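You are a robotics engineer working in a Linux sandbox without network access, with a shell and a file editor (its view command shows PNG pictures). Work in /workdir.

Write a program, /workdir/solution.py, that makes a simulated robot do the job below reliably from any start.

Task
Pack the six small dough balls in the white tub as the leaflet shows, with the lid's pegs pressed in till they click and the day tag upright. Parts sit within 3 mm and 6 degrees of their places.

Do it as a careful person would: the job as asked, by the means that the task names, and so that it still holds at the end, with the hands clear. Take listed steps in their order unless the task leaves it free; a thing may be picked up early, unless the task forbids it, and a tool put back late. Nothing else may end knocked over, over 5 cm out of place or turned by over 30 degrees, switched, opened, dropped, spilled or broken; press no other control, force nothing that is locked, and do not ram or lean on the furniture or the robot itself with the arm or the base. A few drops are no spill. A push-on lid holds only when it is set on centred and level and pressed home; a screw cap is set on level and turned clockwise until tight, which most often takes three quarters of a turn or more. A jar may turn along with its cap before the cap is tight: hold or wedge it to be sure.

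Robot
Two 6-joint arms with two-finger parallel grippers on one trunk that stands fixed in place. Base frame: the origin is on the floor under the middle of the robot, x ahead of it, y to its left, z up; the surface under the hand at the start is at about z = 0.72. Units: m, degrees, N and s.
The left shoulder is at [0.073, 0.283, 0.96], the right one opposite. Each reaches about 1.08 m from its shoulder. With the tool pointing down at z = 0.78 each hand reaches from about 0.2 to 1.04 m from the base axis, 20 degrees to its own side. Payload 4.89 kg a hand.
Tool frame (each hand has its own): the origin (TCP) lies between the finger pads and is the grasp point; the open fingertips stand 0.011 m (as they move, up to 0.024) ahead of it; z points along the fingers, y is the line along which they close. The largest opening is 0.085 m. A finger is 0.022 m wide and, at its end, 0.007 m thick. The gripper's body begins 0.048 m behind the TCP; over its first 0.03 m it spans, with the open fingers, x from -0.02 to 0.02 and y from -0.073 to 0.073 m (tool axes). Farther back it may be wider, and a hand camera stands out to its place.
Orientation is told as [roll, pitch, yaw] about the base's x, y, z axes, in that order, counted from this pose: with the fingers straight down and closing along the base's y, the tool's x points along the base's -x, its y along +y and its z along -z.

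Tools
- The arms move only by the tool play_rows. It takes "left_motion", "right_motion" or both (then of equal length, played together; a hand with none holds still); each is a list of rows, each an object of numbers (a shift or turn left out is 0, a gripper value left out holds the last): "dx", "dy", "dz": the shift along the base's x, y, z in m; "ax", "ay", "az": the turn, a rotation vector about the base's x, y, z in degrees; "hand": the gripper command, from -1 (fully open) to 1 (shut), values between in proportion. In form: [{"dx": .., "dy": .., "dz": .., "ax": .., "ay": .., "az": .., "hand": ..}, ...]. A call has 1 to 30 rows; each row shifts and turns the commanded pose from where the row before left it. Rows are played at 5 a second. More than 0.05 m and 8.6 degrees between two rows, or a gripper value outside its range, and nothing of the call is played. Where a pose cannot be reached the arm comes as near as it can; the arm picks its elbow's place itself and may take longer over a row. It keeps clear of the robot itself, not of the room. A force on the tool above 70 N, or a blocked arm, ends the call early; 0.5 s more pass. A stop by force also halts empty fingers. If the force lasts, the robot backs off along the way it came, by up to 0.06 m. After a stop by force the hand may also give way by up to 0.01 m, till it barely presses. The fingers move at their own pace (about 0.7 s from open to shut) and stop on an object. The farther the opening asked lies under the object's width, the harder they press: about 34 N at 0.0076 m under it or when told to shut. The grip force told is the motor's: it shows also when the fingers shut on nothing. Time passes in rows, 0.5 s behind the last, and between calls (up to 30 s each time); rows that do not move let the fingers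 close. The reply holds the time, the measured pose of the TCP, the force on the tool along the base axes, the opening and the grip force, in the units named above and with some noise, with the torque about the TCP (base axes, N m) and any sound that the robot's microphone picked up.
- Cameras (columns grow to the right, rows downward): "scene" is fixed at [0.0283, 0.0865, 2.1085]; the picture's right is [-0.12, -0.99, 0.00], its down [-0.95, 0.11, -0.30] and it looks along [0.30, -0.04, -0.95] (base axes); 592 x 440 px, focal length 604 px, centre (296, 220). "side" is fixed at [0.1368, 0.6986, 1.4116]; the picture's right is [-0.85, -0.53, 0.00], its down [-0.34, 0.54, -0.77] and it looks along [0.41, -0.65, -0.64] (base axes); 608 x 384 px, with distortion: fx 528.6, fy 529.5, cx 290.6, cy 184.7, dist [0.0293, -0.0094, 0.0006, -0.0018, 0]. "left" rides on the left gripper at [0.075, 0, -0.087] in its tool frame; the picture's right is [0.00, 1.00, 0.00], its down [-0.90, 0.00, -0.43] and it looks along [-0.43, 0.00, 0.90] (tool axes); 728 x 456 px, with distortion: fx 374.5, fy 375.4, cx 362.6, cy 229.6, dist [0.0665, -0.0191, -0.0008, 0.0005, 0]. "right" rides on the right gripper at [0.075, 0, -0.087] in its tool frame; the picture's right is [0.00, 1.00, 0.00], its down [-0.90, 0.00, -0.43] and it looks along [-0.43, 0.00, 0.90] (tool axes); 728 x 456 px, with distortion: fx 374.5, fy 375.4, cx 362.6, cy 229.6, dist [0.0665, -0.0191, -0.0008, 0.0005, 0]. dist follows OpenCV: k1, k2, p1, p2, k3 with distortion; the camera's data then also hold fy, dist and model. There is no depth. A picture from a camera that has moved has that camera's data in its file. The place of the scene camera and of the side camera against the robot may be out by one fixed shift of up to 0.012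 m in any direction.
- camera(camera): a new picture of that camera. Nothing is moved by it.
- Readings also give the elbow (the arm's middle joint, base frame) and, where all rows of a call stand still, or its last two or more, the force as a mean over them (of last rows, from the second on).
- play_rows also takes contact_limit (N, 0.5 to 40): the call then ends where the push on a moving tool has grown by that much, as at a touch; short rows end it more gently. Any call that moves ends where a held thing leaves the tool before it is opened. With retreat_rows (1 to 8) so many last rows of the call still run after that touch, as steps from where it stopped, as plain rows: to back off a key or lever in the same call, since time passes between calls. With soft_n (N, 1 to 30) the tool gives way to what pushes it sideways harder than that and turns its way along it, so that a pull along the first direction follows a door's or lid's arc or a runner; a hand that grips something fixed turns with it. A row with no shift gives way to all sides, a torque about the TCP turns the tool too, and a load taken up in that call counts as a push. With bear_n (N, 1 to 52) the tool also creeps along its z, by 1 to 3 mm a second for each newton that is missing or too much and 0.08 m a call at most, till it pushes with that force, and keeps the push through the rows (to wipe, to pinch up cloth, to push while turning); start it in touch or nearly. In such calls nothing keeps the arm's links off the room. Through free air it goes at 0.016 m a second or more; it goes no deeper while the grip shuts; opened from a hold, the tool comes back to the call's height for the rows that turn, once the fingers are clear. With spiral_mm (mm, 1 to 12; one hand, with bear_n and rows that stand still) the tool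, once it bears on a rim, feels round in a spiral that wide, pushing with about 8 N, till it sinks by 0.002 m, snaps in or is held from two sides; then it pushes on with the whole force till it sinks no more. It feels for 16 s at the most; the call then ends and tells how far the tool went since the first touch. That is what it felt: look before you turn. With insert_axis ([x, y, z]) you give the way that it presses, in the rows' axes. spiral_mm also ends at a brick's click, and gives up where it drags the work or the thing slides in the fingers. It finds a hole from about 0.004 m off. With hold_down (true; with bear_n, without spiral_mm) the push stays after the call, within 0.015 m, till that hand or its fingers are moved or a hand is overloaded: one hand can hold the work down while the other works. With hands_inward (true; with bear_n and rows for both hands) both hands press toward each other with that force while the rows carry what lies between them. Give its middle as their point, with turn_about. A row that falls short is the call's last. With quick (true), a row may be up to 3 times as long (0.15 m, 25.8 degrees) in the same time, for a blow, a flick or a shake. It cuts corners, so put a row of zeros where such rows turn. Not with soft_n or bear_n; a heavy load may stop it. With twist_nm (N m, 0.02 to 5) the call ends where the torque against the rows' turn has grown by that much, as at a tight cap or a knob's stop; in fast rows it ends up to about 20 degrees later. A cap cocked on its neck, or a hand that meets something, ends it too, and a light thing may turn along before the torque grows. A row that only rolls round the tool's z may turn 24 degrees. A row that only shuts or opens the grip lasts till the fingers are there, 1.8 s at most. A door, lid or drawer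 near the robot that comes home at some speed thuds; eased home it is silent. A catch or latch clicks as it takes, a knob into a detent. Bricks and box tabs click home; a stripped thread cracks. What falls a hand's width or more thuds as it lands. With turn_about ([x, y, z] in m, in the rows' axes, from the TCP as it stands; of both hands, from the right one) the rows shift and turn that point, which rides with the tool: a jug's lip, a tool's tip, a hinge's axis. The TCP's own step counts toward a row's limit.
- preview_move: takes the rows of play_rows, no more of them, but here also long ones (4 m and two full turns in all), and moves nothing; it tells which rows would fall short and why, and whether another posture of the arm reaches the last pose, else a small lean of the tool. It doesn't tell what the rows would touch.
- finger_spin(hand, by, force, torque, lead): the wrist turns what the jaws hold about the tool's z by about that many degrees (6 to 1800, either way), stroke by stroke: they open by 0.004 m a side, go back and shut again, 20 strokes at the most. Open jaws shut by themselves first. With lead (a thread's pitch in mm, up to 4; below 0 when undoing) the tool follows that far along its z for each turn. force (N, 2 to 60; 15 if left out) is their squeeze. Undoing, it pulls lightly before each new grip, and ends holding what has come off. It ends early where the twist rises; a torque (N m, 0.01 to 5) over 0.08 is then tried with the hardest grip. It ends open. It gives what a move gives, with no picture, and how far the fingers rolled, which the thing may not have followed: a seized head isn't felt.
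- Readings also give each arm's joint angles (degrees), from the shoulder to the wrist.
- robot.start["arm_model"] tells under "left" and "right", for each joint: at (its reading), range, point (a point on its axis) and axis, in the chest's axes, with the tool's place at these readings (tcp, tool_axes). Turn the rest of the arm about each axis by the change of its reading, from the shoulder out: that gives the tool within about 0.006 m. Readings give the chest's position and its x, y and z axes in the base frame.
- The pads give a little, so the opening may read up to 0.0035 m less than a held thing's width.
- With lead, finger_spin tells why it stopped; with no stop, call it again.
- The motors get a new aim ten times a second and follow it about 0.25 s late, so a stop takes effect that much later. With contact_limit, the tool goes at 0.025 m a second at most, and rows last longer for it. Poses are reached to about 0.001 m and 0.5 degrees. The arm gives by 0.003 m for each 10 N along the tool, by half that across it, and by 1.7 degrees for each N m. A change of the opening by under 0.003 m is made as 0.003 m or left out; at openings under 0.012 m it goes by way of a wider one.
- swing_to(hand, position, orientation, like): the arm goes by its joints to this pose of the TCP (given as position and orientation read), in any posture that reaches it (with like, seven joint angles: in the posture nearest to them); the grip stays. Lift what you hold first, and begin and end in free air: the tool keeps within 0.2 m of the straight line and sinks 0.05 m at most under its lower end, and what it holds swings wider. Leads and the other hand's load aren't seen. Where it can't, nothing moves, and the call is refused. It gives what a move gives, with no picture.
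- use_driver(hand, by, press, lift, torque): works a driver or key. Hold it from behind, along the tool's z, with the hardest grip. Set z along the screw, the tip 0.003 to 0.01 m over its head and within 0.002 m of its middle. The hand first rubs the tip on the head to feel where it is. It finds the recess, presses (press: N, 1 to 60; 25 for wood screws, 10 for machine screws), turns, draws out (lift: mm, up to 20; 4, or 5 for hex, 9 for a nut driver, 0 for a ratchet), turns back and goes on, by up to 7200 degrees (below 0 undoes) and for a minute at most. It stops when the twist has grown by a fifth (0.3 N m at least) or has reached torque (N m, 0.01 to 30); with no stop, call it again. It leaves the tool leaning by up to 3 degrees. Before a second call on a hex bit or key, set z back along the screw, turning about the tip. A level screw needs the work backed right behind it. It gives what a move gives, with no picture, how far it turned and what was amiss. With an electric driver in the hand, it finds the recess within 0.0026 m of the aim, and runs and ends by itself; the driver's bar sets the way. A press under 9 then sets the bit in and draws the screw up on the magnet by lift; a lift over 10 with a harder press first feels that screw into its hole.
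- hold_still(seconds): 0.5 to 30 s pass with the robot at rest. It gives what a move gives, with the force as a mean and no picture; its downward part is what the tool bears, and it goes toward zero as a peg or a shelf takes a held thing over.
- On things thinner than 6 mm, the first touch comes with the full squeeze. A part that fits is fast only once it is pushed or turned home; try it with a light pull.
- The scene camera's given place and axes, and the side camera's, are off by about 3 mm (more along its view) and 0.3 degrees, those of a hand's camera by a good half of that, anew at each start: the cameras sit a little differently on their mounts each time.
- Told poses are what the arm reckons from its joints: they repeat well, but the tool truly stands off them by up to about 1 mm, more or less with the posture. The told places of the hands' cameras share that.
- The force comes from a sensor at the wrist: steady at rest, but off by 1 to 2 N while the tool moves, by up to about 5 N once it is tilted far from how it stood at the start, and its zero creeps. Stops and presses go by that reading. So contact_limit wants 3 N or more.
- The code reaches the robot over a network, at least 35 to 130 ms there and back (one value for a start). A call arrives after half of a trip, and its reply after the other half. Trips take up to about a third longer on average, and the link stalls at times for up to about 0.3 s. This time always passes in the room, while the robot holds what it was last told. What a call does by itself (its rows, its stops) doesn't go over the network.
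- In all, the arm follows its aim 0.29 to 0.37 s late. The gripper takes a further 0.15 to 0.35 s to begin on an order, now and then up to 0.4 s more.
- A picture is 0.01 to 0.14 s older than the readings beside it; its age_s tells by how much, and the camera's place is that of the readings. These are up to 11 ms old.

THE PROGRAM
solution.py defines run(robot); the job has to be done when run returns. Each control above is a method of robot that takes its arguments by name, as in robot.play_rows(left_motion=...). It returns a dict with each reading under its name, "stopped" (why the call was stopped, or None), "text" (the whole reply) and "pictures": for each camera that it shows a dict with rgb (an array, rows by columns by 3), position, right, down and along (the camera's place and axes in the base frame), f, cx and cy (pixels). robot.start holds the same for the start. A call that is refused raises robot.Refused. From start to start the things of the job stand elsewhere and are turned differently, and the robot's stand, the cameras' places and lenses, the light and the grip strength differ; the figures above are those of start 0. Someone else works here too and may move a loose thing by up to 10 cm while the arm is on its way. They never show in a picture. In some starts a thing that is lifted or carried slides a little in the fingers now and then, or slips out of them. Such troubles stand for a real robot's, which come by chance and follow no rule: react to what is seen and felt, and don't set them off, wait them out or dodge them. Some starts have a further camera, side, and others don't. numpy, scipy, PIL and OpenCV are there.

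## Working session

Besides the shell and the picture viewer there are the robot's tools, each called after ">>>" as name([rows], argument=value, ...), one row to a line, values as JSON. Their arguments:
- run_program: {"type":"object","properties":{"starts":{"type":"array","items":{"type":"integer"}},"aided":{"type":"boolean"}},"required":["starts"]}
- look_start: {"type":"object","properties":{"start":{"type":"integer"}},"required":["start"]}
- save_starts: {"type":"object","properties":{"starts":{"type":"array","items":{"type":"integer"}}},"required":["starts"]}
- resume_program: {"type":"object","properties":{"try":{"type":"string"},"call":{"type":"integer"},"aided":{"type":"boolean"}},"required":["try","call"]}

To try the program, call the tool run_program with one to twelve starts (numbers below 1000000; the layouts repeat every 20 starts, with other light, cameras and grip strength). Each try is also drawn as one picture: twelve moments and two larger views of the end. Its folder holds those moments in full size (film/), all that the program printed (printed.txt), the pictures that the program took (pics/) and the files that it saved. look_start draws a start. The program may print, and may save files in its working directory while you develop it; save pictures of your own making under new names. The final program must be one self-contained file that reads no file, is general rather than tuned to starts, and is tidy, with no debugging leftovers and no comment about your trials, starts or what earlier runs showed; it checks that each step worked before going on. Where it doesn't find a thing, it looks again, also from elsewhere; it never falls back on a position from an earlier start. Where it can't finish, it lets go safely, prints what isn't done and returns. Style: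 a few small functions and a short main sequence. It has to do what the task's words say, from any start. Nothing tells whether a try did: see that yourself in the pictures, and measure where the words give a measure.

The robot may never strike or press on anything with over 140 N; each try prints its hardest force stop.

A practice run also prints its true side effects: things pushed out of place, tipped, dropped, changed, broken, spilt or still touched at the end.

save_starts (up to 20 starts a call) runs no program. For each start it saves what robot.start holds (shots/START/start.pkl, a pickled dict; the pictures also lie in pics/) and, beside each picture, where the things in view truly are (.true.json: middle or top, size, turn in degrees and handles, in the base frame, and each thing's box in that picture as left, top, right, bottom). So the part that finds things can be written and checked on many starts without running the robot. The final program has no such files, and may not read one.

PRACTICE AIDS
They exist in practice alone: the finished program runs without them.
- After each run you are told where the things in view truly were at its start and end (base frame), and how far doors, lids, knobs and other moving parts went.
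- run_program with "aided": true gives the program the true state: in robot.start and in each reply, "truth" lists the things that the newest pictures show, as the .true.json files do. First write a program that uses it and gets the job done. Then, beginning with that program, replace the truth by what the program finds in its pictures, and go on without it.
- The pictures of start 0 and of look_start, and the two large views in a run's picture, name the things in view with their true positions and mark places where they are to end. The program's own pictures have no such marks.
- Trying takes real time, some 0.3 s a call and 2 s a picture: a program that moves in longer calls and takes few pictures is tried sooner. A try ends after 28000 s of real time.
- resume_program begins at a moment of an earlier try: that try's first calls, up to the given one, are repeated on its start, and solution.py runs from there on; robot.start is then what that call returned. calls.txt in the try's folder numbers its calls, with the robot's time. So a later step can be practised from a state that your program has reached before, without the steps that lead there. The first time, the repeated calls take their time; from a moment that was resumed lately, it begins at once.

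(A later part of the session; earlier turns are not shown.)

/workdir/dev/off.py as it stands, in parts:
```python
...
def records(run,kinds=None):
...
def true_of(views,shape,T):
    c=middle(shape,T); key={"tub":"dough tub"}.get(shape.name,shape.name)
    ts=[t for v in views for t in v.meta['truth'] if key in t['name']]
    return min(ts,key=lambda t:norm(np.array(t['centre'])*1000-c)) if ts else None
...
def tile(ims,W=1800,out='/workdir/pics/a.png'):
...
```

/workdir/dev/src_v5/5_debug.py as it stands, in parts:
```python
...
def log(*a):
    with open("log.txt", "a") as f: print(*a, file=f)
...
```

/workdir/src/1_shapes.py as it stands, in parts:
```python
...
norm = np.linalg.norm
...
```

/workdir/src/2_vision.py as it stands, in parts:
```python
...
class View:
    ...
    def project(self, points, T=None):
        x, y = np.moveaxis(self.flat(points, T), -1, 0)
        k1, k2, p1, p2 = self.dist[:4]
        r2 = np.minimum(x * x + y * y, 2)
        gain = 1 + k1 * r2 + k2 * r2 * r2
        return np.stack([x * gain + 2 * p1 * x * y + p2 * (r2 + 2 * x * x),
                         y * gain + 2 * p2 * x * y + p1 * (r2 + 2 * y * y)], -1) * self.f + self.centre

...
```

>>> run_program(starts=[1,2,3,5,7,9,11,16], aided=true)

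```text
start 1: the program ran to its end; ended at 951 s after 642 calls; force stops 0; side effects: none; picture: runs/026_start1/film.png
truly, at the start (base frame, m): white dough tub middle [0.668, -0.076, 0.746], turned -96.0 degrees; long divider middle [0.512, -0.093, 0.743], turned -81.0 degrees; short divider middle [0.476, -0.099, 0.743], turned -81.0 degrees; short divider middle [0.44, -0.104, 0.743], turned -81.0 degrees; small dough ball middle [0.504, 0.255, 0.741], turned 79.0 degrees; small dough ball middle [0.489, 0.176, 0.741], turned 129.0 degrees; small dough ball middle [0.583, 0.24, 0.741], turned 179.0 degrees; small dough ball middle [0.568, 0.161, 0.741], turned -131.0 degrees; small dough ball middle [0.661, 0.225, 0.741], turned -81.0 degrees; small dough ball middle [0.646, 0.146, 0.741], turned -31.0 degrees; blue tub lid middle [0.638, -0.32, 0.736], turned 1.0 degrees; yellow day tag middle [0.456, -0.37, 0.748], turned -89.0 degrees; red locking peg middle [0.455, -0.273, 0.741], turned 91.0 degrees; red locking peg middle [0.456, -0.316, 0.741], turned 91.0 degrees; peg holder middle [0.456, -0.328, 0.729], turned -89.0 degrees; oiled steel tray middle [0.575, 0.201, 0.724], turned -101.0 degrees
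truly, at the end (base frame, m): white dough tub middle [0.668, -0.076, 0.746], turned -97.0 degrees; long divider middle [0.512, -0.094, 0.743], turned -81.0 degrees; short divider middle [0.476, -0.098, 0.743], turned -81.0 degrees; short divider middle [0.44, -0.104, 0.743], turned -81.0 degrees; small dough ball middle [0.504, 0.255, 0.741], turned 79.0 degrees; small dough ball middle [0.489, 0.176, 0.741], turned 129.0 degrees; small dough ball middle [0.583, 0.24, 0.741], turned 179.0 degrees; small dough ball middle [0.568, 0.161, 0.741], turned -131.0 degrees; small dough ball middle [0.661, 0.225, 0.741], turned -81.0 degrees; small dough ball middle [0.646, 0.146, 0.741], turned -31.0 degrees; blue tub lid middle [0.677, -0.078, 0.781], turned 83.0 degrees; yellow day tag middle [0.456, -0.37, 0.748], turned -89.0 degrees; red locking peg middle [0.544, -0.179, 0.729], turned 87.0 degrees; red locking peg middle [0.691, 0.046, 0.775], turned -5.0 degrees; brown takeaway box left lid wing middle [0.578, -0.582, 0.721], turned to 0.0 degrees (shut 90.0, open 0.0); brown takeaway box left back ear middle [0.567, -0.689, 0.721], turned to 0.0 degrees (shut 90.0, open 0.0)
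truly, parts that move: brown takeaway box left lid wing turns from 90 (shut) to 0 (open) degrees: 0 at the start, 0 to 0 on the way, 0 at the end; brown takeaway box left back ear turns from 90 (shut) to 0 (open) degrees: 0 at the start, 0 to 0 on the way, 0 at the end; brown takeaway box lid flap turns from 90 (shut) to 0 (open) degrees: 0 at the start, 0 to 0 on the way, 0 at the end
lid: it is not between the fingers; looking again
peg: it is not between the fingers; looking again
peg: it is not between the fingers; looking again
peg: it is not between the fingers; looking again
peg: it is not where it was; looking again
peg: it is not where it was; looking again
peg: it is not where it was; looking again
peg: it is not between the fingers; looking again
peg: it is not where it was; looking again
peg: it is not where it was; looking again
peg: something is in the fingers' way; looking again
peg: it is not where it should be; looking again
peg: it is not between the fingers; looking again
peg: it is not where it should be; looking again
Stopped: the peg doesn't get to its place. Not in place: peg, day tag

start 2: the program ran to its end; ended at 1072 s after 721 calls; force stops 0; side effects: none; picture: runs/026_start2/film.png
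truly, at the start (base frame, m): white dough tub middle [0.465, -0.004, 0.746], turned -86.0 degrees; long divider middle [0.332, 0.014, 0.743], turned -86.0 degrees; short divider middle [0.296, 0.012, 0.743], turned -86.0 degrees; short divider middle [0.261, 0.01, 0.743], turned -86.0 degrees; small dough ball middle [0.275, 0.29, 0.741], turned 122.0 degrees; small dough ball middle [0.317, 0.222, 0.741], turned 172.0 degrees; small dough ball middle [0.343, 0.332, 0.741], turned -138.0 degrees; small dough ball middle [0.385, 0.264, 0.741], turned -88.0 degrees; small dough ball middle [0.411, 0.374, 0.741], turned -38.0 degrees; small dough ball middle [0.453, 0.306, 0.741], turned 12.0 degrees; blue tub lid middle [0.434, -0.247, 0.736], turned -3.0 degrees; yellow day tag middle [0.239, -0.233, 0.748], turned -87.0 degrees; red locking peg middle [0.234, -0.136, 0.741], turned 93.0 degrees; red locking peg middle [0.236, -0.179, 0.741], turned 93.0 degrees; leaflet middle [0.733, 0.096, 0.841], turned -97.0 degrees; oiled steel tray middle [0.364, 0.298, 0.724], turned -58.0 degrees
truly, at the end (base frame, m): white dough tub middle [0.466, -0.005, 0.746], turned -86.0 degrees; long divider middle [0.332, 0.014, 0.743], turned -86.0 degrees; short divider middle [0.296, 0.012, 0.743], turned -86.0 degrees; short divider middle [0.261, 0.01, 0.743], turned -86.0 degrees; small dough ball middle [0.275, 0.29, 0.741], turned 122.0 degrees; small dough ball middle [0.317, 0.222, 0.741], turned 172.0 degrees; small dough ball middle [0.343, 0.332, 0.741], turned -138.0 degrees; small dough ball middle [0.385, 0.264, 0.741], turned -88.0 degrees; small dough ball middle [0.411, 0.374, 0.741], turned -38.0 degrees; small dough ball middle [0.453, 0.306, 0.741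], turned 12.0 degrees; blue tub lid middle [0.474, -0.004, 0.781], turned 94.0 degrees; yellow day tag middle [0.239, -0.233, 0.748], turned -87.0 degrees; red locking peg middle [0.466, 0.119, 0.775], turned 16.0 degrees; red locking peg middle [0.583, -0.334, 0.719], turned -40.0 degrees; brown takeaway box back wall middle [0.49, -0.588, 0.721], turned to -0.0 degrees (shut 90.0, open 0.0); brown takeaway box left back ear middle [0.367, -0.589, 0.721], turned to 0.0 degrees (shut 90.0, open 0.0)
truly, parts that move: brown takeaway box back wall turns from 90 (shut) to 0 (open) degrees: -0 at the start, -0 to -0 on the way, -0 at the end; brown takeaway box left back ear turns from 90 (shut) to 0 (open) degrees: 0 at the start, 0 to 0 on the way, 0 at the end; brown takeaway box lid flap turns from 90 (shut) to 0 (open) degrees: 0 at the start, 0 to 0 on the way, 0 at the end; brown takeaway box left lid wing turns from 90 (shut) to 0 (open) degrees: 0 at the start, 0 to 0 on the way, 0 at the end; brown takeaway box lid turns from 90 (shut) to 0 (open) degrees: 0 at the start, 0 to 0 on the way, 0 at the end; brown takeaway box right lid wing turns from 90 (shut) to 0 (open) degrees: 0 at the start, 0 to 0 on the way, 0 at the end
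lid: it is not between the fingers; looking again
peg: it is not between the fingers; looking again
peg: it is not between the fingers; looking again
peg: it is not between the fingers; looking again
peg: it is not between the fingers; looking again
peg: it is not between the fingers; looking again
peg: it is not between the fingers; looking again
peg: it is not between the fingers; looking again
peg: it is not between the fingers; looking again
peg: it is not between the fingers; looking again
peg: it is not between the fingers; looking again
peg: it is not between the fingers; looking again
peg: it is not between the fingers; looking again
peg: it is not between the fingers; looking again
peg: it is not between the fingers; looking again
peg: it is not between the fingers; looking again
Stopped: the peg doesn't get to its place. Not in place: peg, day tag

start 3: the program ran to its end; ended at 826 s after 537 calls; force stops 0; side effects: none; picture: runs/026_start3/film.png
truly, at the start (base frame, m): white dough tub middle [0.567, 0.01, 0.746], turned -95.0 degrees; long divider middle [0.416, 0.064, 0.743], turned -89.0 degrees; short divider middle [0.38, 0.063, 0.743], turned -89.0 degrees; short divider middle [0.344, 0.063, 0.743], turned -89.0 degrees; small dough ball middle [0.452, 0.345, 0.741], turned 79.0 degrees; small dough ball middle [0.437, 0.267, 0.741], turned 129.0 degrees; small dough ball middle [0.53, 0.33, 0.741], turned 179.0 degrees; small dough ball middle [0.515, 0.252, 0.741], turned -131.0 degrees; small dough ball middle [0.609, 0.315, 0.741], turned -81.0 degrees; small dough ball middle [0.594, 0.237, 0.741], turned -31.0 degrees; blue tub lid middle [0.544, -0.241, 0.736], turned -5.0 degrees; yellow day tag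 middle [0.359, -0.28, 0.748], turned -76.0 degrees; red locking peg middle [0.336, -0.186, 0.741], turned 104.0 degrees; red locking peg middle [0.346, -0.228, 0.741], turned 104.0 degrees; oiled steel tray middle [0.523, 0.291, 0.724], turned -101.0 degrees; brown takeaway box lid flap middle [0.59, -0.387, 0.721], turned to 0.0 degrees (shut 90.0, open 0.0)
truly, at the end (base frame, m): white dough tub middle [0.567, 0.011, 0.746], turned -95.0 degrees; long divider middle [0.416, 0.064, 0.743], turned -89.0 degrees; short divider middle [0.38, 0.063, 0.743], turned -89.0 degrees; short divider middle [0.344, 0.063, 0.743], turned -89.0 degrees; small dough ball middle [0.452, 0.345, 0.741], turned 79.0 degrees; small dough ball middle [0.437, 0.267, 0.741], turned 129.0 degrees; small dough ball middle [0.53, 0.33, 0.741], turned 179.0 degrees; small dough ball middle [0.515, 0.252, 0.741], turned -131.0 degrees; small dough ball middle [0.609, 0.315, 0.741], turned -81.0 degrees; small dough ball middle [0.594, 0.237, 0.741], turned -31.0 degrees; blue tub lid middle [0.576, 0.011, 0.781], turned 85.0 degrees; yellow day tag middle [0.416, -0.213, 0.74], turned 95.0 degrees; red locking peg middle [0.566, -0.114, 0.775], turned -140.0 degrees; red locking peg middle [0.586, 0.133, 0.775], turned 114.0 degrees; brown takeaway box left back ear middle [0.467, -0.589, 0.721], turned to 0.0 degrees (shut 90.0, open 0.0); brown takeaway box left side middle [0.467, -0.697, 0.721], turned to 0.0 degrees (shut 90.0, open 0.0)
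truly, parts that move: brown takeaway box lid flap turns from 90 (shut) to 0 (open) degrees: 0 at the start, 0 to 0 on the way, 0 at the end; brown takeaway box left back ear turns from 90 (shut) to 0 (open) degrees: 0 at the start, 0 to 0 on the way, 0 at the end; brown takeaway box left side turns from 90 (shut) to 0 (open) degrees: 0 at the start, 0 to 0 on the way, 0 at the end; brown takeaway box left lid wing turns from 90 (shut) to 0 (open) degrees: 0 at the start, 0 to 0 on the way, 0 at the end
lid: it is not between the fingers; looking again
lid: it is not between the fingers; looking again
peg: it is not between the fingers; looking again
peg: it is not between the fingers; looking again
peg: it is not between the fingers; looking again
day tag: it is not between the fingers; looking again
Stopped: the day tag doesn't get to its place. Not in place: day tag

start 5: the program ran to its end; ended at 959 s after 637 calls; force stops 0; side effects: none; picture: runs/026_start5/film.png
truly, at the start (base frame, m): white dough tub middle [0.553, -0.075, 0.746], turned -94.0 degrees; long divider middle [0.41, -0.069, 0.743], turned -92.0 degrees; short divider middle [0.374, -0.068, 0.743], turned -92.0 degrees; short divider middle [0.338, -0.067, 0.743], turned -92.0 degrees; small dough ball middle [0.422, 0.212, 0.741], turned 121.0 degrees; small dough ball middle [0.463, 0.143, 0.741], turned 171.0 degrees; small dough ball middle [0.49, 0.253, 0.741], turned -139.0 degrees; small dough ball middle [0.532, 0.185, 0.741], turned -89.0 degrees; small dough ball middle [0.559, 0.295, 0.741], turned -39.0 degrees; small dough ball middle [0.6, 0.226, 0.741], turned 11.0 degrees; blue tub lid middle [0.605, -0.332, 0.736], turned -5.0 degrees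; yellow day tag middle [0.354, -0.316, 0.748], turned -90.0 degrees; red locking peg middle [0.355, -0.219, 0.741], turned 90.0 degrees; red locking peg middle [0.355, -0.262, 0.741], turned 90.0 degrees; peg holder middle [0.355, -0.274, 0.729], turned -90.0 degrees; divider rack middle [0.374, -0.068, 0.729], turned -92.0 degrees
truly, at the end (base frame, m): white dough tub middle [0.555, -0.073, 0.746], turned -95.0 degrees; long divider middle [0.41, -0.069, 0.743], turned -92.0 degrees; short divider middle [0.374, -0.068, 0.743], turned -92.0 degrees; short divider middle [0.338, -0.067, 0.743], turned -92.0 degrees; small dough ball middle [0.422, 0.212, 0.741], turned 121.0 degrees; small dough ball middle [0.463, 0.143, 0.741], turned 171.0 degrees; small dough ball middle [0.49, 0.253, 0.741], turned -139.0 degrees; small dough ball middle [0.532, 0.185, 0.741], turned -89.0 degrees; small dough ball middle [0.559, 0.295, 0.741], turned -39.0 degrees; small dough ball middle [0.6, 0.226, 0.741], turned 11.0 degrees; blue tub lid middle [0.564, -0.074, 0.781], turned 85.0 degrees; yellow day tag middle [0.354, -0.316, 0.748], turned -90.0 degrees; red locking peg middle [0.554, -0.197, 0.78], turned 99.0 degrees; red locking peg middle [0.576, 0.05, 0.775], turned 85.0 degrees; brown takeaway box left lid wing middle [0.478, -0.582, 0.721], turned to 0.0 degrees (shut 90.0, open 0.0); brown takeaway box left back ear middle [0.467, -0.689, 0.721], turned to 0.0 degrees (shut 90.0, open 0.0)
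truly, parts that move: brown takeaway box left lid wing turns from 90 (shut) to 0 (open) degrees: 0 at the start, 0 to 0 on the way, 0 at the end; brown takeaway box left back ear turns from 90 (shut) to 0 (open) degrees: 0 at the start, 0 to 0 on the way, 0 at the end; brown takeaway box lid flap turns from 90 (shut) to 0 (open) degrees: 0 at the start, 0 to 0 on the way, 0 at the end; brown takeaway box lid turns from 90 (shut) to 0 (open) degrees: 0 at the start, 0 to 0 on the way, 0 at the end
lid: it is not between the fingers; looking again
peg: it is not between the fingers; looking again
peg: it is not between the fingers; looking again
peg: it is not between the fingers; looking again
peg: it is not between the fingers; looking again
peg: it is not between the fingers; looking again
peg: it is not between the fingers; looking again
peg: it is stuck; looking again
peg: it is stuck; looking again
Stopped: the peg doesn't get to its place. Not in place: peg, day tag

start 7: the program ran to its end; ended at 571 s after 373 calls; force stops 0; side effects: none; picture: runs/026_start7/film.png
truly, at the start (base frame, m): white dough tub middle [0.606, -0.145, 0.746], turned -99.0 degrees; long divider middle [0.446, -0.129, 0.743], turned -92.0 degrees; short divider middle [0.41, -0.128, 0.743], turned -92.0 degrees; short divider middle [0.374, -0.127, 0.743], turned -92.0 degrees; small dough ball middle [0.519, 0.186, 0.741], turned 78.0 degrees; small dough ball middle [0.502, 0.108, 0.741], turned 128.0 degrees; small dough ball middle [0.597, 0.169, 0.741], turned 178.0 degrees; small dough ball middle [0.58, 0.091, 0.741], turned -132.0 degrees; small dough ball middle [0.675, 0.153, 0.741], turned -82.0 degrees; small dough ball middle [0.659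, 0.075, 0.741], turned -32.0 degrees; blue tub lid middle [0.595, -0.39, 0.736], turned 0.0 degrees; yellow day tag middle [0.4, -0.404, 0.748], turned -88.0 degrees; red locking peg middle [0.397, -0.308, 0.741], turned 92.0 degrees; red locking peg middle [0.398, -0.351, 0.741], turned 92.0 degrees; oiled steel tray middle [0.589, 0.13, 0.724], turned -102.0 degrees; peg holder middle [0.399, -0.363, 0.729], turned -88.0 degrees
truly, at the end (base frame, m): white dough tub middle [0.606, -0.145, 0.746], turned -99.0 degrees; long divider middle [0.446, -0.129, 0.743], turned -92.0 degrees; short divider middle [0.41, -0.128, 0.743], turned -92.0 degrees; short divider middle [0.374, -0.127, 0.743], turned -92.0 degrees; small dough ball middle [0.519, 0.186, 0.741], turned 78.0 degrees; small dough ball middle [0.502, 0.108, 0.741], turned 128.0 degrees; small dough ball middle [0.597, 0.169, 0.741], turned 178.0 degrees; small dough ball middle [0.58, 0.091, 0.741], turned -132.0 degrees; small dough ball middle [0.675, 0.153, 0.741], turned -82.0 degrees; small dough ball middle [0.659, 0.075, 0.741], turned -32.0 degrees; blue tub lid middle [0.615, -0.147, 0.781], turned 81.0 degrees; yellow day tag middle [0.4, -0.404, 0.748], turned -88.0 degrees; red locking peg middle [0.634, -0.024, 0.775], turned -56.0 degrees; red locking peg middle [0.581, -0.268, 0.736], turned -177.0 degrees; brown takeaway box left lid wing middle [0.528, -0.632, 0.721], turned to 0.0 degrees (shut 90.0, open 0.0); brown takeaway box left back ear middle [0.517, -0.739, 0.721], turned to 0.0 degrees (shut 90.0, open 0.0)
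truly, parts that move: brown takeaway box left lid wing turns from 90 (shut) to 0 (open) degrees: 0 at the start, 0 to 0 on the way, 0 at the end; brown takeaway box lid flap turns from 90 (shut) to 0 (open) degrees: 0 at the start, 0 to 0 on the way, 0 at the end; brown takeaway box lid turns from 90 (shut) to 0 (open) degrees: 0 at the start, 0 to 0 on the way, 0 at the end; brown takeaway box left back ear turns from 90 (shut) to 0 (open) degrees: 0 at the start, 0 to 0 on the way, 0 at the end
lid: it is not between the fingers; looking again
peg: it is not between the fingers; looking again
peg: it is not between the fingers; looking again
Stopped: the peg doesn't get to its place. Not in place: peg, day tag

start 9: the program ran to its end; ended at 2124 s after 9384 calls; force stops 0; side effects: none; picture: runs/026_start9/film.png
truly, at the start (base frame, m): white dough tub middle [0.446, -0.13, 0.746], turned -86.0 degrees; long divider middle [0.317, -0.134, 0.743], turned -86.0 degrees; short divider middle [0.281, -0.136, 0.743], turned -86.0 degrees; short divider middle [0.245, -0.139, 0.743], turned -86.0 degrees; small dough ball middle [0.305, 0.174, 0.741], turned 104.0 degrees; small dough ball middle [0.325, 0.096, 0.741], turned 154.0 degrees; small dough ball middle [0.383, 0.193, 0.741], turned -156.0 degrees; small dough ball middle [0.402, 0.115, 0.741], turned -106.0 degrees; small dough ball middle [0.461, 0.212, 0.741], turned -56.0 degrees; small dough ball middle [0.48, 0.134, 0.741], turned -6.0 degrees; blue tub lid middle [0.447, -0.386, 0.736], turned -2.0 degrees; yellow day tag middle [0.238, -0.379, 0.748], turned -96.0 degrees; red locking peg middle [0.248, -0.282, 0.741], turned 84.0 degrees; red locking peg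 middle [0.243, -0.325, 0.741], turned 84.0 degrees; oiled steel tray middle [0.393, 0.154, 0.724], turned -76.0 degrees; leaflet middle [0.731, -0.13, 0.841], turned -85.0 degrees
truly, at the end (base frame, m): white dough tub middle [0.447, -0.13, 0.746], turned -86.0 degrees; long divider middle [0.317, -0.134, 0.743], turned -86.0 degrees; short divider middle [0.281, -0.136, 0.743], turned -86.0 degrees; short divider middle [0.245, -0.139, 0.743], turned -86.0 degrees; small dough ball middle [0.305, 0.174, 0.741], turned 104.0 degrees; small dough ball middle [0.325, 0.096, 0.741], turned 154.0 degrees; small dough ball middle [0.383, 0.193, 0.741], turned -156.0 degrees; small dough ball middle [0.401, 0.118, 0.741], turned -106.0 degrees; small dough ball middle [0.461, 0.212, 0.741], turned -56.0 degrees; small dough ball middle [0.48, 0.134, 0.741], turned -6.0 degrees; blue tub lid middle [0.456, -0.129, 0.781], turned 94.0 degrees; yellow day tag middle [0.288, -0.359, 0.722], turned -60.0 degrees; red locking peg middle [0.465, -0.253, 0.775], turned -41.0 degrees; red locking peg middle [0.446, -0.006, 0.775], turned -10.0 degrees; red seal ring middle [0.495, 0.575, 0.724], turned 90.0 degrees; brown takeaway box left lid wing middle [0.378, -0.632, 0.721], turned to 0.0 degrees (shut 90.0, open 0.0)
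truly, parts that move: brown takeaway box left lid wing turns from 90 (shut) to 0 (open) degrees: 0 at the start, 0 to 0 on the way, 0 at the end; brown takeaway box lid turns from 90 (shut) to 0 (open) degrees: 0 at the start, 0 to 0 on the way, 0 at the end; brown takeaway box lid flap turns from 90 (shut) to 0 (open) degrees: 0 at the start, 0 to 0 on the way, 0 at the end
lid: it is not between the fingers; looking again
peg: it is not between the fingers; looking again
peg: something is in the fingers' way; looking again
peg: it is not between the fingers; looking again
peg: it is not where it should be; looking again
peg: it is not between the fingers; looking again
peg: it is not between the fingers; looking again
peg: it is not between the fingers; looking again
peg: it is not between the fingers; looking again
day tag: it is not between the fingers; looking again
day tag: the right arm was stopped on its way; looking again
Stopped: the day tag doesn't get to its place. Not in place: day tag

start 11: the program ran to its end; ended at 725 s after 473 calls; force stops 0; side effects: none; picture: runs/026_start11/film.png
truly, at the start (base frame, m): white dough tub middle [0.751, -0.048, 0.746], turned -87.0 degrees; long divider middle [0.618, -0.111, 0.743], turned -95.0 degrees; short divider middle [0.583, -0.108, 0.743], turned -95.0 degrees; short divider middle [0.547, -0.105, 0.743], turned -95.0 degrees; small dough ball middle [0.638, 0.252, 0.741], turned 89.0 degrees; small dough ball middle [0.637, 0.172, 0.741], turned 139.0 degrees; small dough ball middle [0.718, 0.251, 0.741], turned -171.0 degrees; small dough ball middle [0.717, 0.171, 0.741], turned -121.0 degrees; small dough ball middle [0.798, 0.25, 0.741], turned -71.0 degrees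; small dough ball middle [0.797, 0.17, 0.741], turned -21.0 degrees; blue tub lid middle [0.741, -0.342, 0.736], turned 2.0 degrees; yellow day tag middle [0.537, -0.368, 0.748], turned -106.0 degrees; red locking peg middle [0.564, -0.274, 0.741], turned 74.0 degrees; red locking peg middle [0.552, -0.316, 0.741], turned 74.0 degrees; oiled steel tray middle [0.718, 0.211, 0.724], turned -91.0 degrees; divider rack middle [0.583, -0.108, 0.729], turned -95.0 degrees
truly, at the end (base frame, m): white dough tub middle [0.751, -0.048, 0.746], turned -87.0 degrees; long divider middle [0.618, -0.109, 0.743], turned -96.0 degrees; short divider middle [0.582, -0.107, 0.743], turned -96.0 degrees; short divider middle [0.546, -0.103, 0.743], turned -96.0 degrees; small dough ball middle [0.638, 0.252, 0.741], turned 89.0 degrees; small dough ball middle [0.637, 0.172, 0.741], turned 139.0 degrees; small dough ball middle [0.718, 0.251, 0.741], turned -171.0 degrees; small dough ball middle [0.717, 0.171, 0.741], turned -121.0 degrees; small dough ball middle [0.798, 0.25, 0.741], turned -71.0 degrees; small dough ball middle [0.797, 0.17, 0.741], turned -21.0 degrees; blue tub lid middle [0.76, -0.047, 0.781], turned 93.0 degrees; yellow day tag middle [0.614, -0.247, 0.74], turned 177.0 degrees; red locking peg middle [0.753, 0.077, 0.775], turned 65.0 degrees; red locking peg middle [0.767, -0.171, 0.775], turned -150.0 degrees; brown takeaway box left lid wing middle [0.678, -0.582, 0.721], turned to 0.0 degrees (shut 90.0, open 0.0); brown takeaway box left back ear middle [0.667, -0.689, 0.721], turned to 0.0 degrees (shut 90.0, open 0.0)
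truly, parts that move: brown takeaway box left lid wing turns from 90 (shut) to 0 (open) degrees: 0 at the start, 0 to 0 on the way, 0 at the end; brown takeaway box left back ear turns from 90 (shut) to 0 (open) degrees: 0 at the start, 0 to 0 on the way, 0 at the end; brown takeaway box lid flap turns from 90 (shut) to 0 (open) degrees: 0 at the start, 0 to 0 on the way, 0 at the end
lid: it is not between the fingers; looking again
peg: it is not between the fingers; looking again
peg: the left arm was stopped on its way; looking again
day tag: it is not between the fingers; looking again
day tag: it is not between the fingers; looking again
Stopped: the day tag doesn't get to its place. Not in place: day tag

start 16: the program ran to its end; ended at 716 s after 446 calls; force stops 0; side effects: none; picture: runs/026_start16/film.png
truly, at the start (base frame, m): white dough tub middle [0.593, 0.001, 0.746], turned -92.0 degrees; long divider middle [0.456, 0.002, 0.743], turned -89.0 degrees; short divider middle [0.42, 0.001, 0.743], turned -89.0 degrees; short divider middle [0.384, 0.0, 0.743], turned -89.0 degrees; small dough ball middle [0.469, 0.288, 0.741], turned 97.0 degrees; small dough ball middle [0.478, 0.208, 0.741], turned 147.0 degrees; small dough ball middle [0.548, 0.297, 0.741], turned -163.0 degrees; small dough ball middle [0.557, 0.218, 0.741], turned -113.0 degrees; small dough ball middle [0.628, 0.306, 0.741], turned -63.0 degrees; small dough ball middle [0.637, 0.227, 0.741], turned -13.0 degrees; blue tub lid middle [0.612, -0.243, 0.736], turned 4.0 degrees; yellow day tag middle [0.402, -0.265, 0.748], turned -106.0 degrees; red locking peg middle [0.429, -0.171, 0.741], turned 74.0 degrees; red locking peg middle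 [0.417, -0.213, 0.741], turned 74.0 degrees; brown takeaway box lid flap middle [0.64, -0.387, 0.721], turned to 0.0 degrees (shut 90.0, open 0.0); oiled steel tray middle [0.553, 0.257, 0.724], turned -83.0 degrees
truly, at the end (base frame, m): white dough tub middle [0.637, 0.034, 0.746], turned -90.0 degrees; long divider middle [0.456, 0.002, 0.743], turned -89.0 degrees; short divider middle [0.42, 0.001, 0.743], turned -89.0 degrees; short divider middle [0.384, 0.0, 0.743], turned -89.0 degrees; small dough ball middle [0.469, 0.288, 0.741], turned 97.0 degrees; small dough ball middle [0.478, 0.208, 0.741], turned 147.0 degrees; small dough ball middle [0.548, 0.297, 0.741], turned -163.0 degrees; small dough ball middle [0.557, 0.218, 0.741], turned -113.0 degrees; small dough ball middle [0.628, 0.306, 0.741], turned -63.0 degrees; small dough ball middle [0.637, 0.227, 0.741], turned -13.0 degrees; blue tub lid middle [0.647, 0.034, 0.781], turned 90.0 degrees; yellow day tag middle [0.557, 0.033, 0.753], turned 90.0 degrees; red locking peg middle [0.647, -0.09, 0.775], turned 167.0 degrees; red locking peg middle [0.647, 0.158, 0.775], turned 43.0 degrees; brown takeaway box left back ear middle [0.517, -0.589, 0.721], turned to 0.0 degrees (shut 90.0, open 0.0); brown takeaway box left side middle [0.517, -0.697, 0.721], turned to 0.0 degrees (shut 90.0, open 0.0)
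truly, parts that move: brown takeaway box lid flap turns from 90 (shut) to 0 (open) degrees: 0 at the start, 0 to 0 on the way, 0 at the end; brown takeaway box left back ear turns from 90 (shut) to 0 (open) degrees: 0 at the start, 0 to 0 on the way, 0 at the end; brown takeaway box left side turns from 90 (shut) to 0 (open) degrees: 0 at the start, 0 to 0 on the way, 0 at the end; brown takeaway box lid turns from 90 (shut) to 0 (open) degrees: 0 at the start, 0 to 0 on the way, 0 at the end; brown takeaway box left lid wing turns from 90 (shut) to 0 (open) degrees: 0 at the start, 0 to 0 on the way, 0 at the end
lid: it is not between the fingers; looking again
peg: it is not between the fingers; looking again
peg: it is not between the fingers; looking again
day tag: it is not between the fingers; looking again
The tub is packed.
```

```bash
cd /workdir && cat > lg2.sh <<'EOF'
#!/bin/bash
# ./lg2.sh RUN FROM_PATTERN [head] [width]
grep -v "ranked\|  tub \|no reach\|weight\|fallen:\|force on the tool changed\|calibrated\|SURVEY" /workdir/runs/$1/log.txt | sed -n "/$2/,\$p" | sed 's/true-seen/ts/; s/it is not between the fingers/not held/; s/the held thing left the tool; the comman/SLIP/; s/it sank and bears again, or is held fro/sank/' | uniq | head -${3:-60} | cut -c1-${4:-140}
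EOF
chmod +x lg2.sh; ./lg2.sh 026_start1 "PRACTICE DROP peg" 75
```

```text
PRACTICE DROP peg 11 [-124 0 139 90 0 0]
FAILED not held [692 46 859 -7 0 0] 244.2 | since grasp 9.5 s 525 mm
  inspect peg [716.6 -0.3 807.4 -3.9 0 180] FREE 0.66 | ts [-0.6  0.3  0.4] tilt 180
  options right 172 145[0 13 -11 90 -45 180] 145[0 13 -11 -90 45 180]
  last look [-0.8 0 0 0 0 0] 0.31 0.73 | ts [-0.1  0.5  0.9] tilt 180
    felt [705.3 -5.2 816.6 21.8 -44.9 0.1] [ 0.8 -0.  -0.7] [ 0.2 -0.2 -1.1]
  gripped 0 8.0 34.1 [ 0.3 -0.1 -0.9]
  in hand 3.1 [ 0.4 -0.   2.2] -4.0 1.0 | true in hand [ 0.8 -0.4  0.2] tilt 67
    felt [616.1 22 888.2 -0.3 -1 -71.8] [ 0.6 -0.2 -0.5] [-0.7  0.   1.5]
    felt [692.1 46.1 822.3 -7.3 -0.2 0.2] [0.  0.2 0.3] [0.5 0.2 0.4]
    ! left row 5 (left hand): sankm ['heard: snap'] [691.9 45.2 800.6 -7.3 0 -0.1] [-2.8  2.   2.7] 18.0
    depth [-0.2 -0.7 -2.4] True
  SITS? [0. 0. 0.] 0.0
STEP peg 344.7
  inspect peg [455 -273.6 725 0 0 0] level 0.93 | ts [-0.   0.6  0.2] tilt 0
  options right 48 2[0 0 43 0 0 0] 3[0 0 43 0 0 0]
  last look [0.2 0.5 0 0 0 0] 0.9 1.0 | ts [-0.2  0.1  0.2] tilt 0
    felt [455.1 -273.1 767.4 0.1 0.3 0.1] [-0.1  0.   0.1] [0.8 0.4 0. ]
  gripped 0 18.0 35.1 [0.5 0.1 0.5]
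    ! right  ['heard: thud'] [662.2 -200.4 858.6 -6.9 0 -0.2] [ 0.1  0.7 -0.3] 26.5
PRACTICE DROP peg 6 [124 0 139 90 0 0]
FAILED not held [662 -200 859 -7 0 0] 388.4 | since grasp 8.2 s 312 mm
  inspect peg [546.7 -188.9 749 -50 -7.3 -162.9] FREE 0.59 | ts [-6.5  2.4 -5.1] tilt 90
  options right 102 127[0 13 -11 90 -45 180] 128[0 13 -11 90 -45 180]
  last look [1.6 0.8 0 0 0 0] 0.21 0.84 | ts [-7.7  1.3 -4.3] tilt 90
    felt [555.1 -185.8 763.1 17.5 26.3 -0.1] [-0.9 -0.6  0.9] [0.6 0.  0.6]
  gripped 0 0.0 25.4 [-0.3  0.2  3.7]
FAILED not held [555 -186 764 18 26 0] 448.1 | since grasp 0.0 s 0 mm
  inspect peg [554 -183.9 747.8 -19.3 0 180] FREE 0.6 | ts [-9.   0.9 -3. ] tilt 90
  options right 110 146[0 13 -11 -90 45 180] 147[0 13 -11 -90 45 180]
  last look [0 0 0 0 0 0] 0.0 0.02 | ts [-9.   0.9 -3. ] tilt 90
FAILED it is not where it was [505 -189 794 7 -45 0] 484.5 
  inspect peg [554 -184.1 747.8 60.4 0 180] FREE 0.56 | ts [-9.   1.1 -3. ] tilt 90
  options right 110 146[0 13 -11 -90 45 180] 147[0 13 -11 -90 45 180]
  last look [0 0 0 0 0 0] 0.0 0.02 | ts [-9.   1.1 -3. ] tilt 90
FAILED it is not where it was [505 -190 794 7 -45 0] 516.9 
  inspect peg [554 -183.8 748.7 -81.1 0 -180] FREE 0.54 | ts [-9.   0.8 -3.9] tilt 90
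  options right 110 145[0 13 -11 -90 45 180] 147[0 13 -11 -90 45 180]
  last look [0.4 -0.1 0 0 0 0] 0.0 0.02 | ts [-9.3  0.8 -4.2] tilt 90
FAILED it is not where it was [507 -193 795 11 -45 0] 549.2 
  inspect peg [547.7 -177.6 756.3 -22.7 -11.3 172.5] FREE 0.4 | ts [ -4.7  -2.3 -12. ] tilt 90
  options right 86 137[0 13 -11 90 -45 180] 139[0 13 -11 90 -45 180]
  last look [2.5 1.4 0 0 0 0] 0.22 0.8 | ts [ -7.1  -1.3 -10.7] tilt 90
    felt [555.7 -187.5 767.2 -56.7 31.6 0] [ 0.3 -0.8 -0.9] [0.7 0.7 0.5]
  gripped 0 0.0 24.5 [0.9 0.8 0.7]
FAILED not held [556 -188 767 -57 32 0] 591.5 | since grasp 0.0 s 0 mm
  inspect peg [554.2 -184 747.5 -72.1 0 180] FREE 0.6 | ts [-9.2  1.  -2.8] tilt 90
  options right 112 145[0 13 -11 -90 45 180] 147[0 13 -11 -90 45 180]
  last look [0 -1 0 0 0 0] 0.0 0.02 | ts [-9.4  2.  -2.7] tilt 90
FAILED it is not where it was [506 -195 794 14 -45 0] 628.7 
  inspect peg [553.7 -183.5 748.7 -68.4 0 -180] FREE 0.48 | ts [-8.7  0.5 -4. ] tilt 90
  options right 108 146[0 13 -11 -90 45 180] 147[0 13 -11 -90 45 180]
  last look [0.4 -0.3 0 0 0 0] 0.0 0.02 | ts [-9.1  0.8 -4.3] tilt 90
FAILED it is not where it was [506 -190 795 8 -45 0] 660.5 
  inspect peg [533.3 -176 744.5 69.3 1.2 124.2] FREE 0.5 | ts [-0.4 -2.2 -6.7] tilt 90
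  options right 144 115[0 13 -11 90 -45 180] 117[0 17 -4 90 -70 180]
  last look [0.9 0.3 0 0 0 0] 0.29 0.54 | ts [-1.4 -2.1 -6.8] tilt 90
    felt [528.9 -173.7 784.3 -21.5 -10.7 -0.3] [-3.8  1.8 23.3] [0.3 0.7 1.3]
FAILED something is in the fingers' way [529 -174 784 -22 -11 0] 699.5 
  inspect peg [547.4 -186.7 748.8 52 -16.2 169.2] FREE 0.59 | ts [-7.4  2.1 -4.9] tilt 90
    felt [552.6 -185.6 761.3 107.7 0 -0.1] [ 0.2 -0.5  5. ] [0.3 0.5 0.5]
  dragged [4.6 -14.3 0 0 0 0] [556.6 -199.8 763 107.8 -0.5 0.1] [-2.7  0.6  6.4]
  inspect peg [566.3 -183.9 718.3 81.6 -2.4 -44] FREE 0.29 | ts [-9.4  1.8 -0.6] tilt 90
FAILED it is not where it should be [557 -273 832 0 0 0] 752.5 
  inspect peg [541.1 -192 747.3 -61.9 9.4 -138.5] FREE 0.55 | ts [-3.4  4.4 -6.7] tilt 90
    felt [552.2 -182.6 761.8 128.7 -0.1 -0.2] [0.3 0.8 3.7] [0.6 0.1 0.5]
  dragged [9.4 -11.7 0 0 0 0] [561.9 -194.6 762 128.7 -0.1 0.1] [-1.1  0.9  5.9]
  inspect peg [556.2 -183.5 747.8 70.4 0 180] FREE 0.61 | ts [-9.2  1.5 -3.1] tilt 90
  options right 2 233[0 17 -15 90 -45 180] 241[0 17 -15 -90 45 180]
  last look [-0.9 -0.3 0 0 0 0] 0.58 1.0 | ts [-8.6  1.1 -3.7] tilt 90
    felt [563.7 -193.3 759 -50 45.1 0.2] [ 0.2 -0.5  0.1] [2.3 0.5 2. ]
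  gripped 0 0.0 25.3 [ 2.9 -1.9  8.3]
FAILED not held [564 -194 761 -50 45 0] 827.9 | since grasp 0.0 s 0 mm
  inspect peg [544.8 -185 748.7 -65.4 -3.2 -156.3] FREE 0.55 | ts [-6.9  2.1 -5.3] tilt 90
    felt [551.1 -183 761.5 17.3 -0.1 -0.2] [0.2 0.1 4.8] [0.2 0.3 0.4]
```

```bash
cd /workdir && ./lg2.sh 026_start5 "PRACTICE DROP peg" 90
```

```text
PRACTICE DROP peg 6 [-123 0 138 90 0 0]
FAILED not held [570 49 858 -3 0 0] 361.2 | since grasp 8.8 s 434 mm
  inspect peg [355.2 -261.3 725 0 0 0] level 0.99 | ts [-0.2 -0.7  0.2] tilt 0
  options right 48 4[0 0 43 0 0 0] 5[0 0 43 0 0 0]
  last look [-0.1 0.1 0 0 0 0] 0.88 1.0 | ts [-0.1 -0.9  0.2] tilt 0
    felt [355.1 -260.7 766.3 0 0.3 -0.1] [-0.   0.4 -1. ] [-0.5 -0.4 -0.3]
  gripped 0 17.9 29.8 [-0.3 -0.5 -0.2]
    felt [570.6 49.7 820.9 -3.3 -0.1 0.2] [ 0.  -0.1  0.6] [-0.7 -0.2 -0.2]
    ! right row 5 (right hand): sank ['heard: snap'] [570.3 49 799.8 -3.3 0.2 -0.5] [-0.8 -1.8  2.2] 17.9
    depth [-0.3 -0.8 -1.5] True
  SITS? [0. 0. 0.] 0.0
STEP peg 428.2
  inspect peg [447 -176.1 728.8 -64 -0.8 -89.4] FREE 0.75 | ts [-0.1 -0.8  0. ] tilt 90
  options right 48 102[0 18 2 0 -90 -90] 120[0 24 2 0 -90 -90]
  last look [0.5 -0.4 0 0 0 0] 0.43 1.0 | ts [-0.8 -0.7  0. ] tilt 90
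    felt [449.4 -175.1 746 26 -0.4 0] [ 0.1  0.3 -0.5] [ 0.  -0.7 -0.2]
  gripped 0 7.5 29.6 [-0.1 -0.7 -0.2]
  in hand 6.7 [-2.   0.   3.1] 11.4 1.0 | true in hand [-1.6 -0.2  0.2] tilt 45
    felt [502.7 19.4 895.3 -18.3 -25 -52.1] [ 0.   0.2 -0.7] [-0.4 -0.7  1.6]
    ! left  ['heard: thud'] [555.1 -198.4 860.6 -3.8 0 -0.1] [-0.8  0.2  0.7] 26.0
PRACTICE DROP peg 1 [124 1 141 90 0 0]
FAILED not held [555 -198 861 -4 0 0] 508.9 
  inspect peg [586.8 -54.8 801.6 13.6 -13.2 174.3] FREE 0.48 | ts [ 6.3  3.5 -1.3] tilt 90
  options left 56 133[0 13 -11 90 -45 180] 134[0 13 -11 90 -45 180]
  last look [-1.6 -0.7 0 0 0 0] 0.43 0.94 | ts [ 7.8  3.9 -2.1] tilt 90
    felt [595 -57.3 815.2 -10 30.6 -0.1] [ 0.3 -0.4 -0.5] [-0.9  0.2  0.9]
  gripped 0 0.0 20.3 [0.2 0.5 8.2]
FAILED not held [596 -57 819 -10 30 0] 552.0 | since grasp 0.0 s 0 mm
  inspect peg [584.2 -57.1 800.9 -2.5 -14.8 179] FREE 0.5 | ts [ 5.8  3.6 -0.7] tilt 90
  options left 42 132[0 13 -11 90 -45 180] 150[0 17 -15 90 -45 180]
  last look [-1.7 -0.9 0 0 0 0] 0.33 0.95 | ts [ 7.4  4.3 -1.5] tilt 90
    felt [592.8 -59.6 815 -6.5 29.9 0] [ 0.8 -0.7 -0.1] [-0.8  0.2  1. ]
  gripped 0 0.0 19.7 [ 0.7 -0.5  8.6]
FAILED not held [594 -60 819 -6 30 0] 595.1 | since grasp 0.0 s 0 mm
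  inspect peg [579.7 -57.6 801.1 -1.3 -17.2 -179.5] FREE 0.51 | ts [ 5.6  2.6 -1.1] tilt 90
  options left 28 149[0 17 -15 90 -45 180] 149[0 17 -15 90 -45 180]
  last look [-2.1 -0.8 0 0 0 0] 0.35 0.92 | ts [ 7.5  3.4 -2. ] tilt 90
    felt [587.4 -58.6 815.6 0.3 28 -0.1] [ 0.7 -0.3 -0.2] [ 0.6 -0.1  3.3]
  gripped 0 0.0 20.4 [ 2.6  1.3 10.8]
FAILED not held [590 -58 819 1 27 0] 638.1 | since grasp 0.0 s 0 mm
  inspect peg [584.1 -60.1 799.5 -0.6 -6.2 -178.8] FREE 0.51 | ts [5.2 0.8 1.2] tilt 90
  options left 40 141[0 13 -11 90 -45 180] 159[0 17 -15 90 -45 180]
  last look [-4.1 -2.4 0 0 0 0] 0.78 1.0 | ts [ 8.5  3.  -1.3] tilt 90
    felt [592 -64.2 814.1 -2.5 39 2.6] [-0.1 -0.7  0.4] [-0.9  0.4  0.7]
  gripped 0 0.0 19.4 [1.8 0.1 9. ]
FAILED not held [594 -64 818 -2 39 2] 681.4 | since grasp 0.0 s 0 mm
  inspect peg [601.9 -54.3 785.9 -68.4 -6.6 93.8] FREE 0.67 | ts [ 0.7 -0.8  0.1] tilt 90
  options left 60 109[0 18 2 0 90 -90] 116[0 18 2 0 -90 -90]
  last look [-0.1 -0.1 0 0 0 0] 0.85 0.94 | ts [ 0.8 -0.8  0.1] tilt 90
    felt [599 -55.2 802.7 22 -3.6 -0.1] [ 0.1  0.3 -0.7] [ 0.  -0.6  0.5]
  gripped 0 7.5 30.0 [-0.3 -0.3  0.3]
  in hand 7.7 [1.8 0.  4.1] -12.0 1.0 | true in hand [ 0.6  0.6 -0.3] tilt 41
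    felt [501.9 -20.1 896.3 17.3 -24.9 53.3] [ 0.3 -1.2  0.1] [ 0.2 -1.2  2.5]
    felt [553.5 -199.2 822.3 -3.7 0 0.1] [-0.1 -0.4  0.3] [-0.1 -0.4  0.3]
    ! right row 5 (right hand): sank [] [559.4 -200.4 805.7 -2.9 0.8 -0.2] [-0.9 -0.6  1.4] 17.9
    ! right row 5 (right hand): sank [] [558.7 -198 801 -1.9 4.3 -0.9] [-3.  -1.4  4.8] 17.7
    depth [ 5.1  0.8 -2. ] False
  inspect peg [550.9 -197.5 765.7 -95.6 -1.1 -9.1] FREE 0.78 | ts [-1.4 -1.6  0.7] tilt 15
  SITS? [-0.6  3.   5.5] 9.2
  options right 48 2[0 0 43 0 0 0] 3[0 0 43 0 0 0]
  last look [3.6 -0.9 0 0 0 0] 0.84 1.0 | ts [-2.6 -1.6  0.5] tilt 15
    felt [554.7 -197.7 808.6 15.3 0 0.4] [ 0.1 -0.3  0.6] [-0.3 -0.6  0. ]
  gripped 0 17.9 29.9 [-0.5 -1.4  0.2]
FAILED it is stuck [555 -198 854 15 0 1] 839.0 
  inspect peg [550.4 -197.9 766.6 90 0.7 9.5] FREE 0.84 | ts [-1.  -1.3 -0.1] tilt 16
  SITS? [-0.8  3.3  6.3] 9.6
  options right 11 75[6 0 45 0 30 0] 76[6 0 45 0 30 0]
  last look [2.4 5 0 0 0 0] 0.89 1.0 | ts [-3.7 -1.8  0.9] tilt 16
    felt [559.3 -202.1 809 -60.5 29.8 -0.2] [ 0.7  0.1 -0.3] [ 0.2 -0.6  0.3]
  gripped 0 19.5 29.5 [-2.1 -1.3  1.8]
FAILED it is stuck [570 -222 849 -60 30 0] 895.9 
  inspect peg [555 -196.2 763.9 -23.6 0 0] level 0.84 | ts [-1.  -0.8  0.4] tilt 6
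  SITS? [-0.   1.6  3.9] 0.0
NOROOM [555 -196 764 -24 0 0]
  inspect peg [554.9 -196 763.9 -23.6 0 0] level 0.77 | ts [-0.9 -1.   0.4] tilt 6
  SITS? [-0.5  1.6  3.9] 0.0
NOROOM [555 -196 764 -24 0 0]
  inspect peg [555 -196 763.9 -23.6 0 0] level 0.82 | ts [-1.  -1.   0.4] tilt 6
  SITS? [-0.3  1.6  3.9] 0.0
NOROOM [555 -196 764 -24 0 0]
  inspect peg [554.9 -196.2 763.9 -23.6 0 0] level 0.78 | ts [-0.9 -0.8  0.4] tilt 6
  SITS? [-0.3  1.8  3.9] 0.0
NOROOM [555 -196 764 -24 0 0]
  inspect peg [555.2 -196.2 763.9 -23.6 0 0] level 0.78 | ts [-1.2 -0.8  0.4] tilt 6
  SITS? [-0.3  1.7  3.9] 0.0
NOROOM [555 -196 764 -24 0 0]
  inspect peg [555.2 -196.1 763.9 -23.6 0 0] level 0.79 | ts [-1.2 -0.9  0.4] tilt 6
  SITS? [-0.3  1.6  3.9] 0.0
NOROOM [555 -196 764 -24 0 0]
  inspect peg [554.9 -196.2 763.9 -23.6 0 0] level 0.8 | ts [-0.9 -0.8  0.4] tilt 6
```

```bash
cd /workdir && cat > dev/q1.py <<'EOF'
exec(open('/workdir/dev/off.py').read())
ims=[];n=0
for run in sys.argv[1:]:
  last=None
  for kind,a in records(run,['inspect']):
    views,shape,T=a[:3]
    t=true_of(views,shape,T)
    if shape.name=='peg' and t and t['tilt']>20:
        c=np.array(t['centre'])*1000
        if last is not None and norm(c-last)<3: continue
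        last=c
        if n==0: print(t)
        n+=1
        for v in views:
            u=v.project(c).astype(int); x,y=np.clip(u-50,0,(628,356))
            ims.append(cv2.resize(v.rgb[y:y+100,x:x+100,::-1],None,fx=3,fy=3,interpolation=cv2.INTER_CUBIC)[::-1,::-1])
tile(ims[:24],1800)
EOF
python dev/q1.py 026_start1 026_start5 026_start7 026_start2 026_start3
```

```text
{'name': 'red locking peg', 'centre': [0.716, 0.0, 0.792], 'size': [0.018, 0.018, 0.032], 'yaw': 110.0, 'tilt': 180, 'foot_top_z': [0.776, 0.807]}
```

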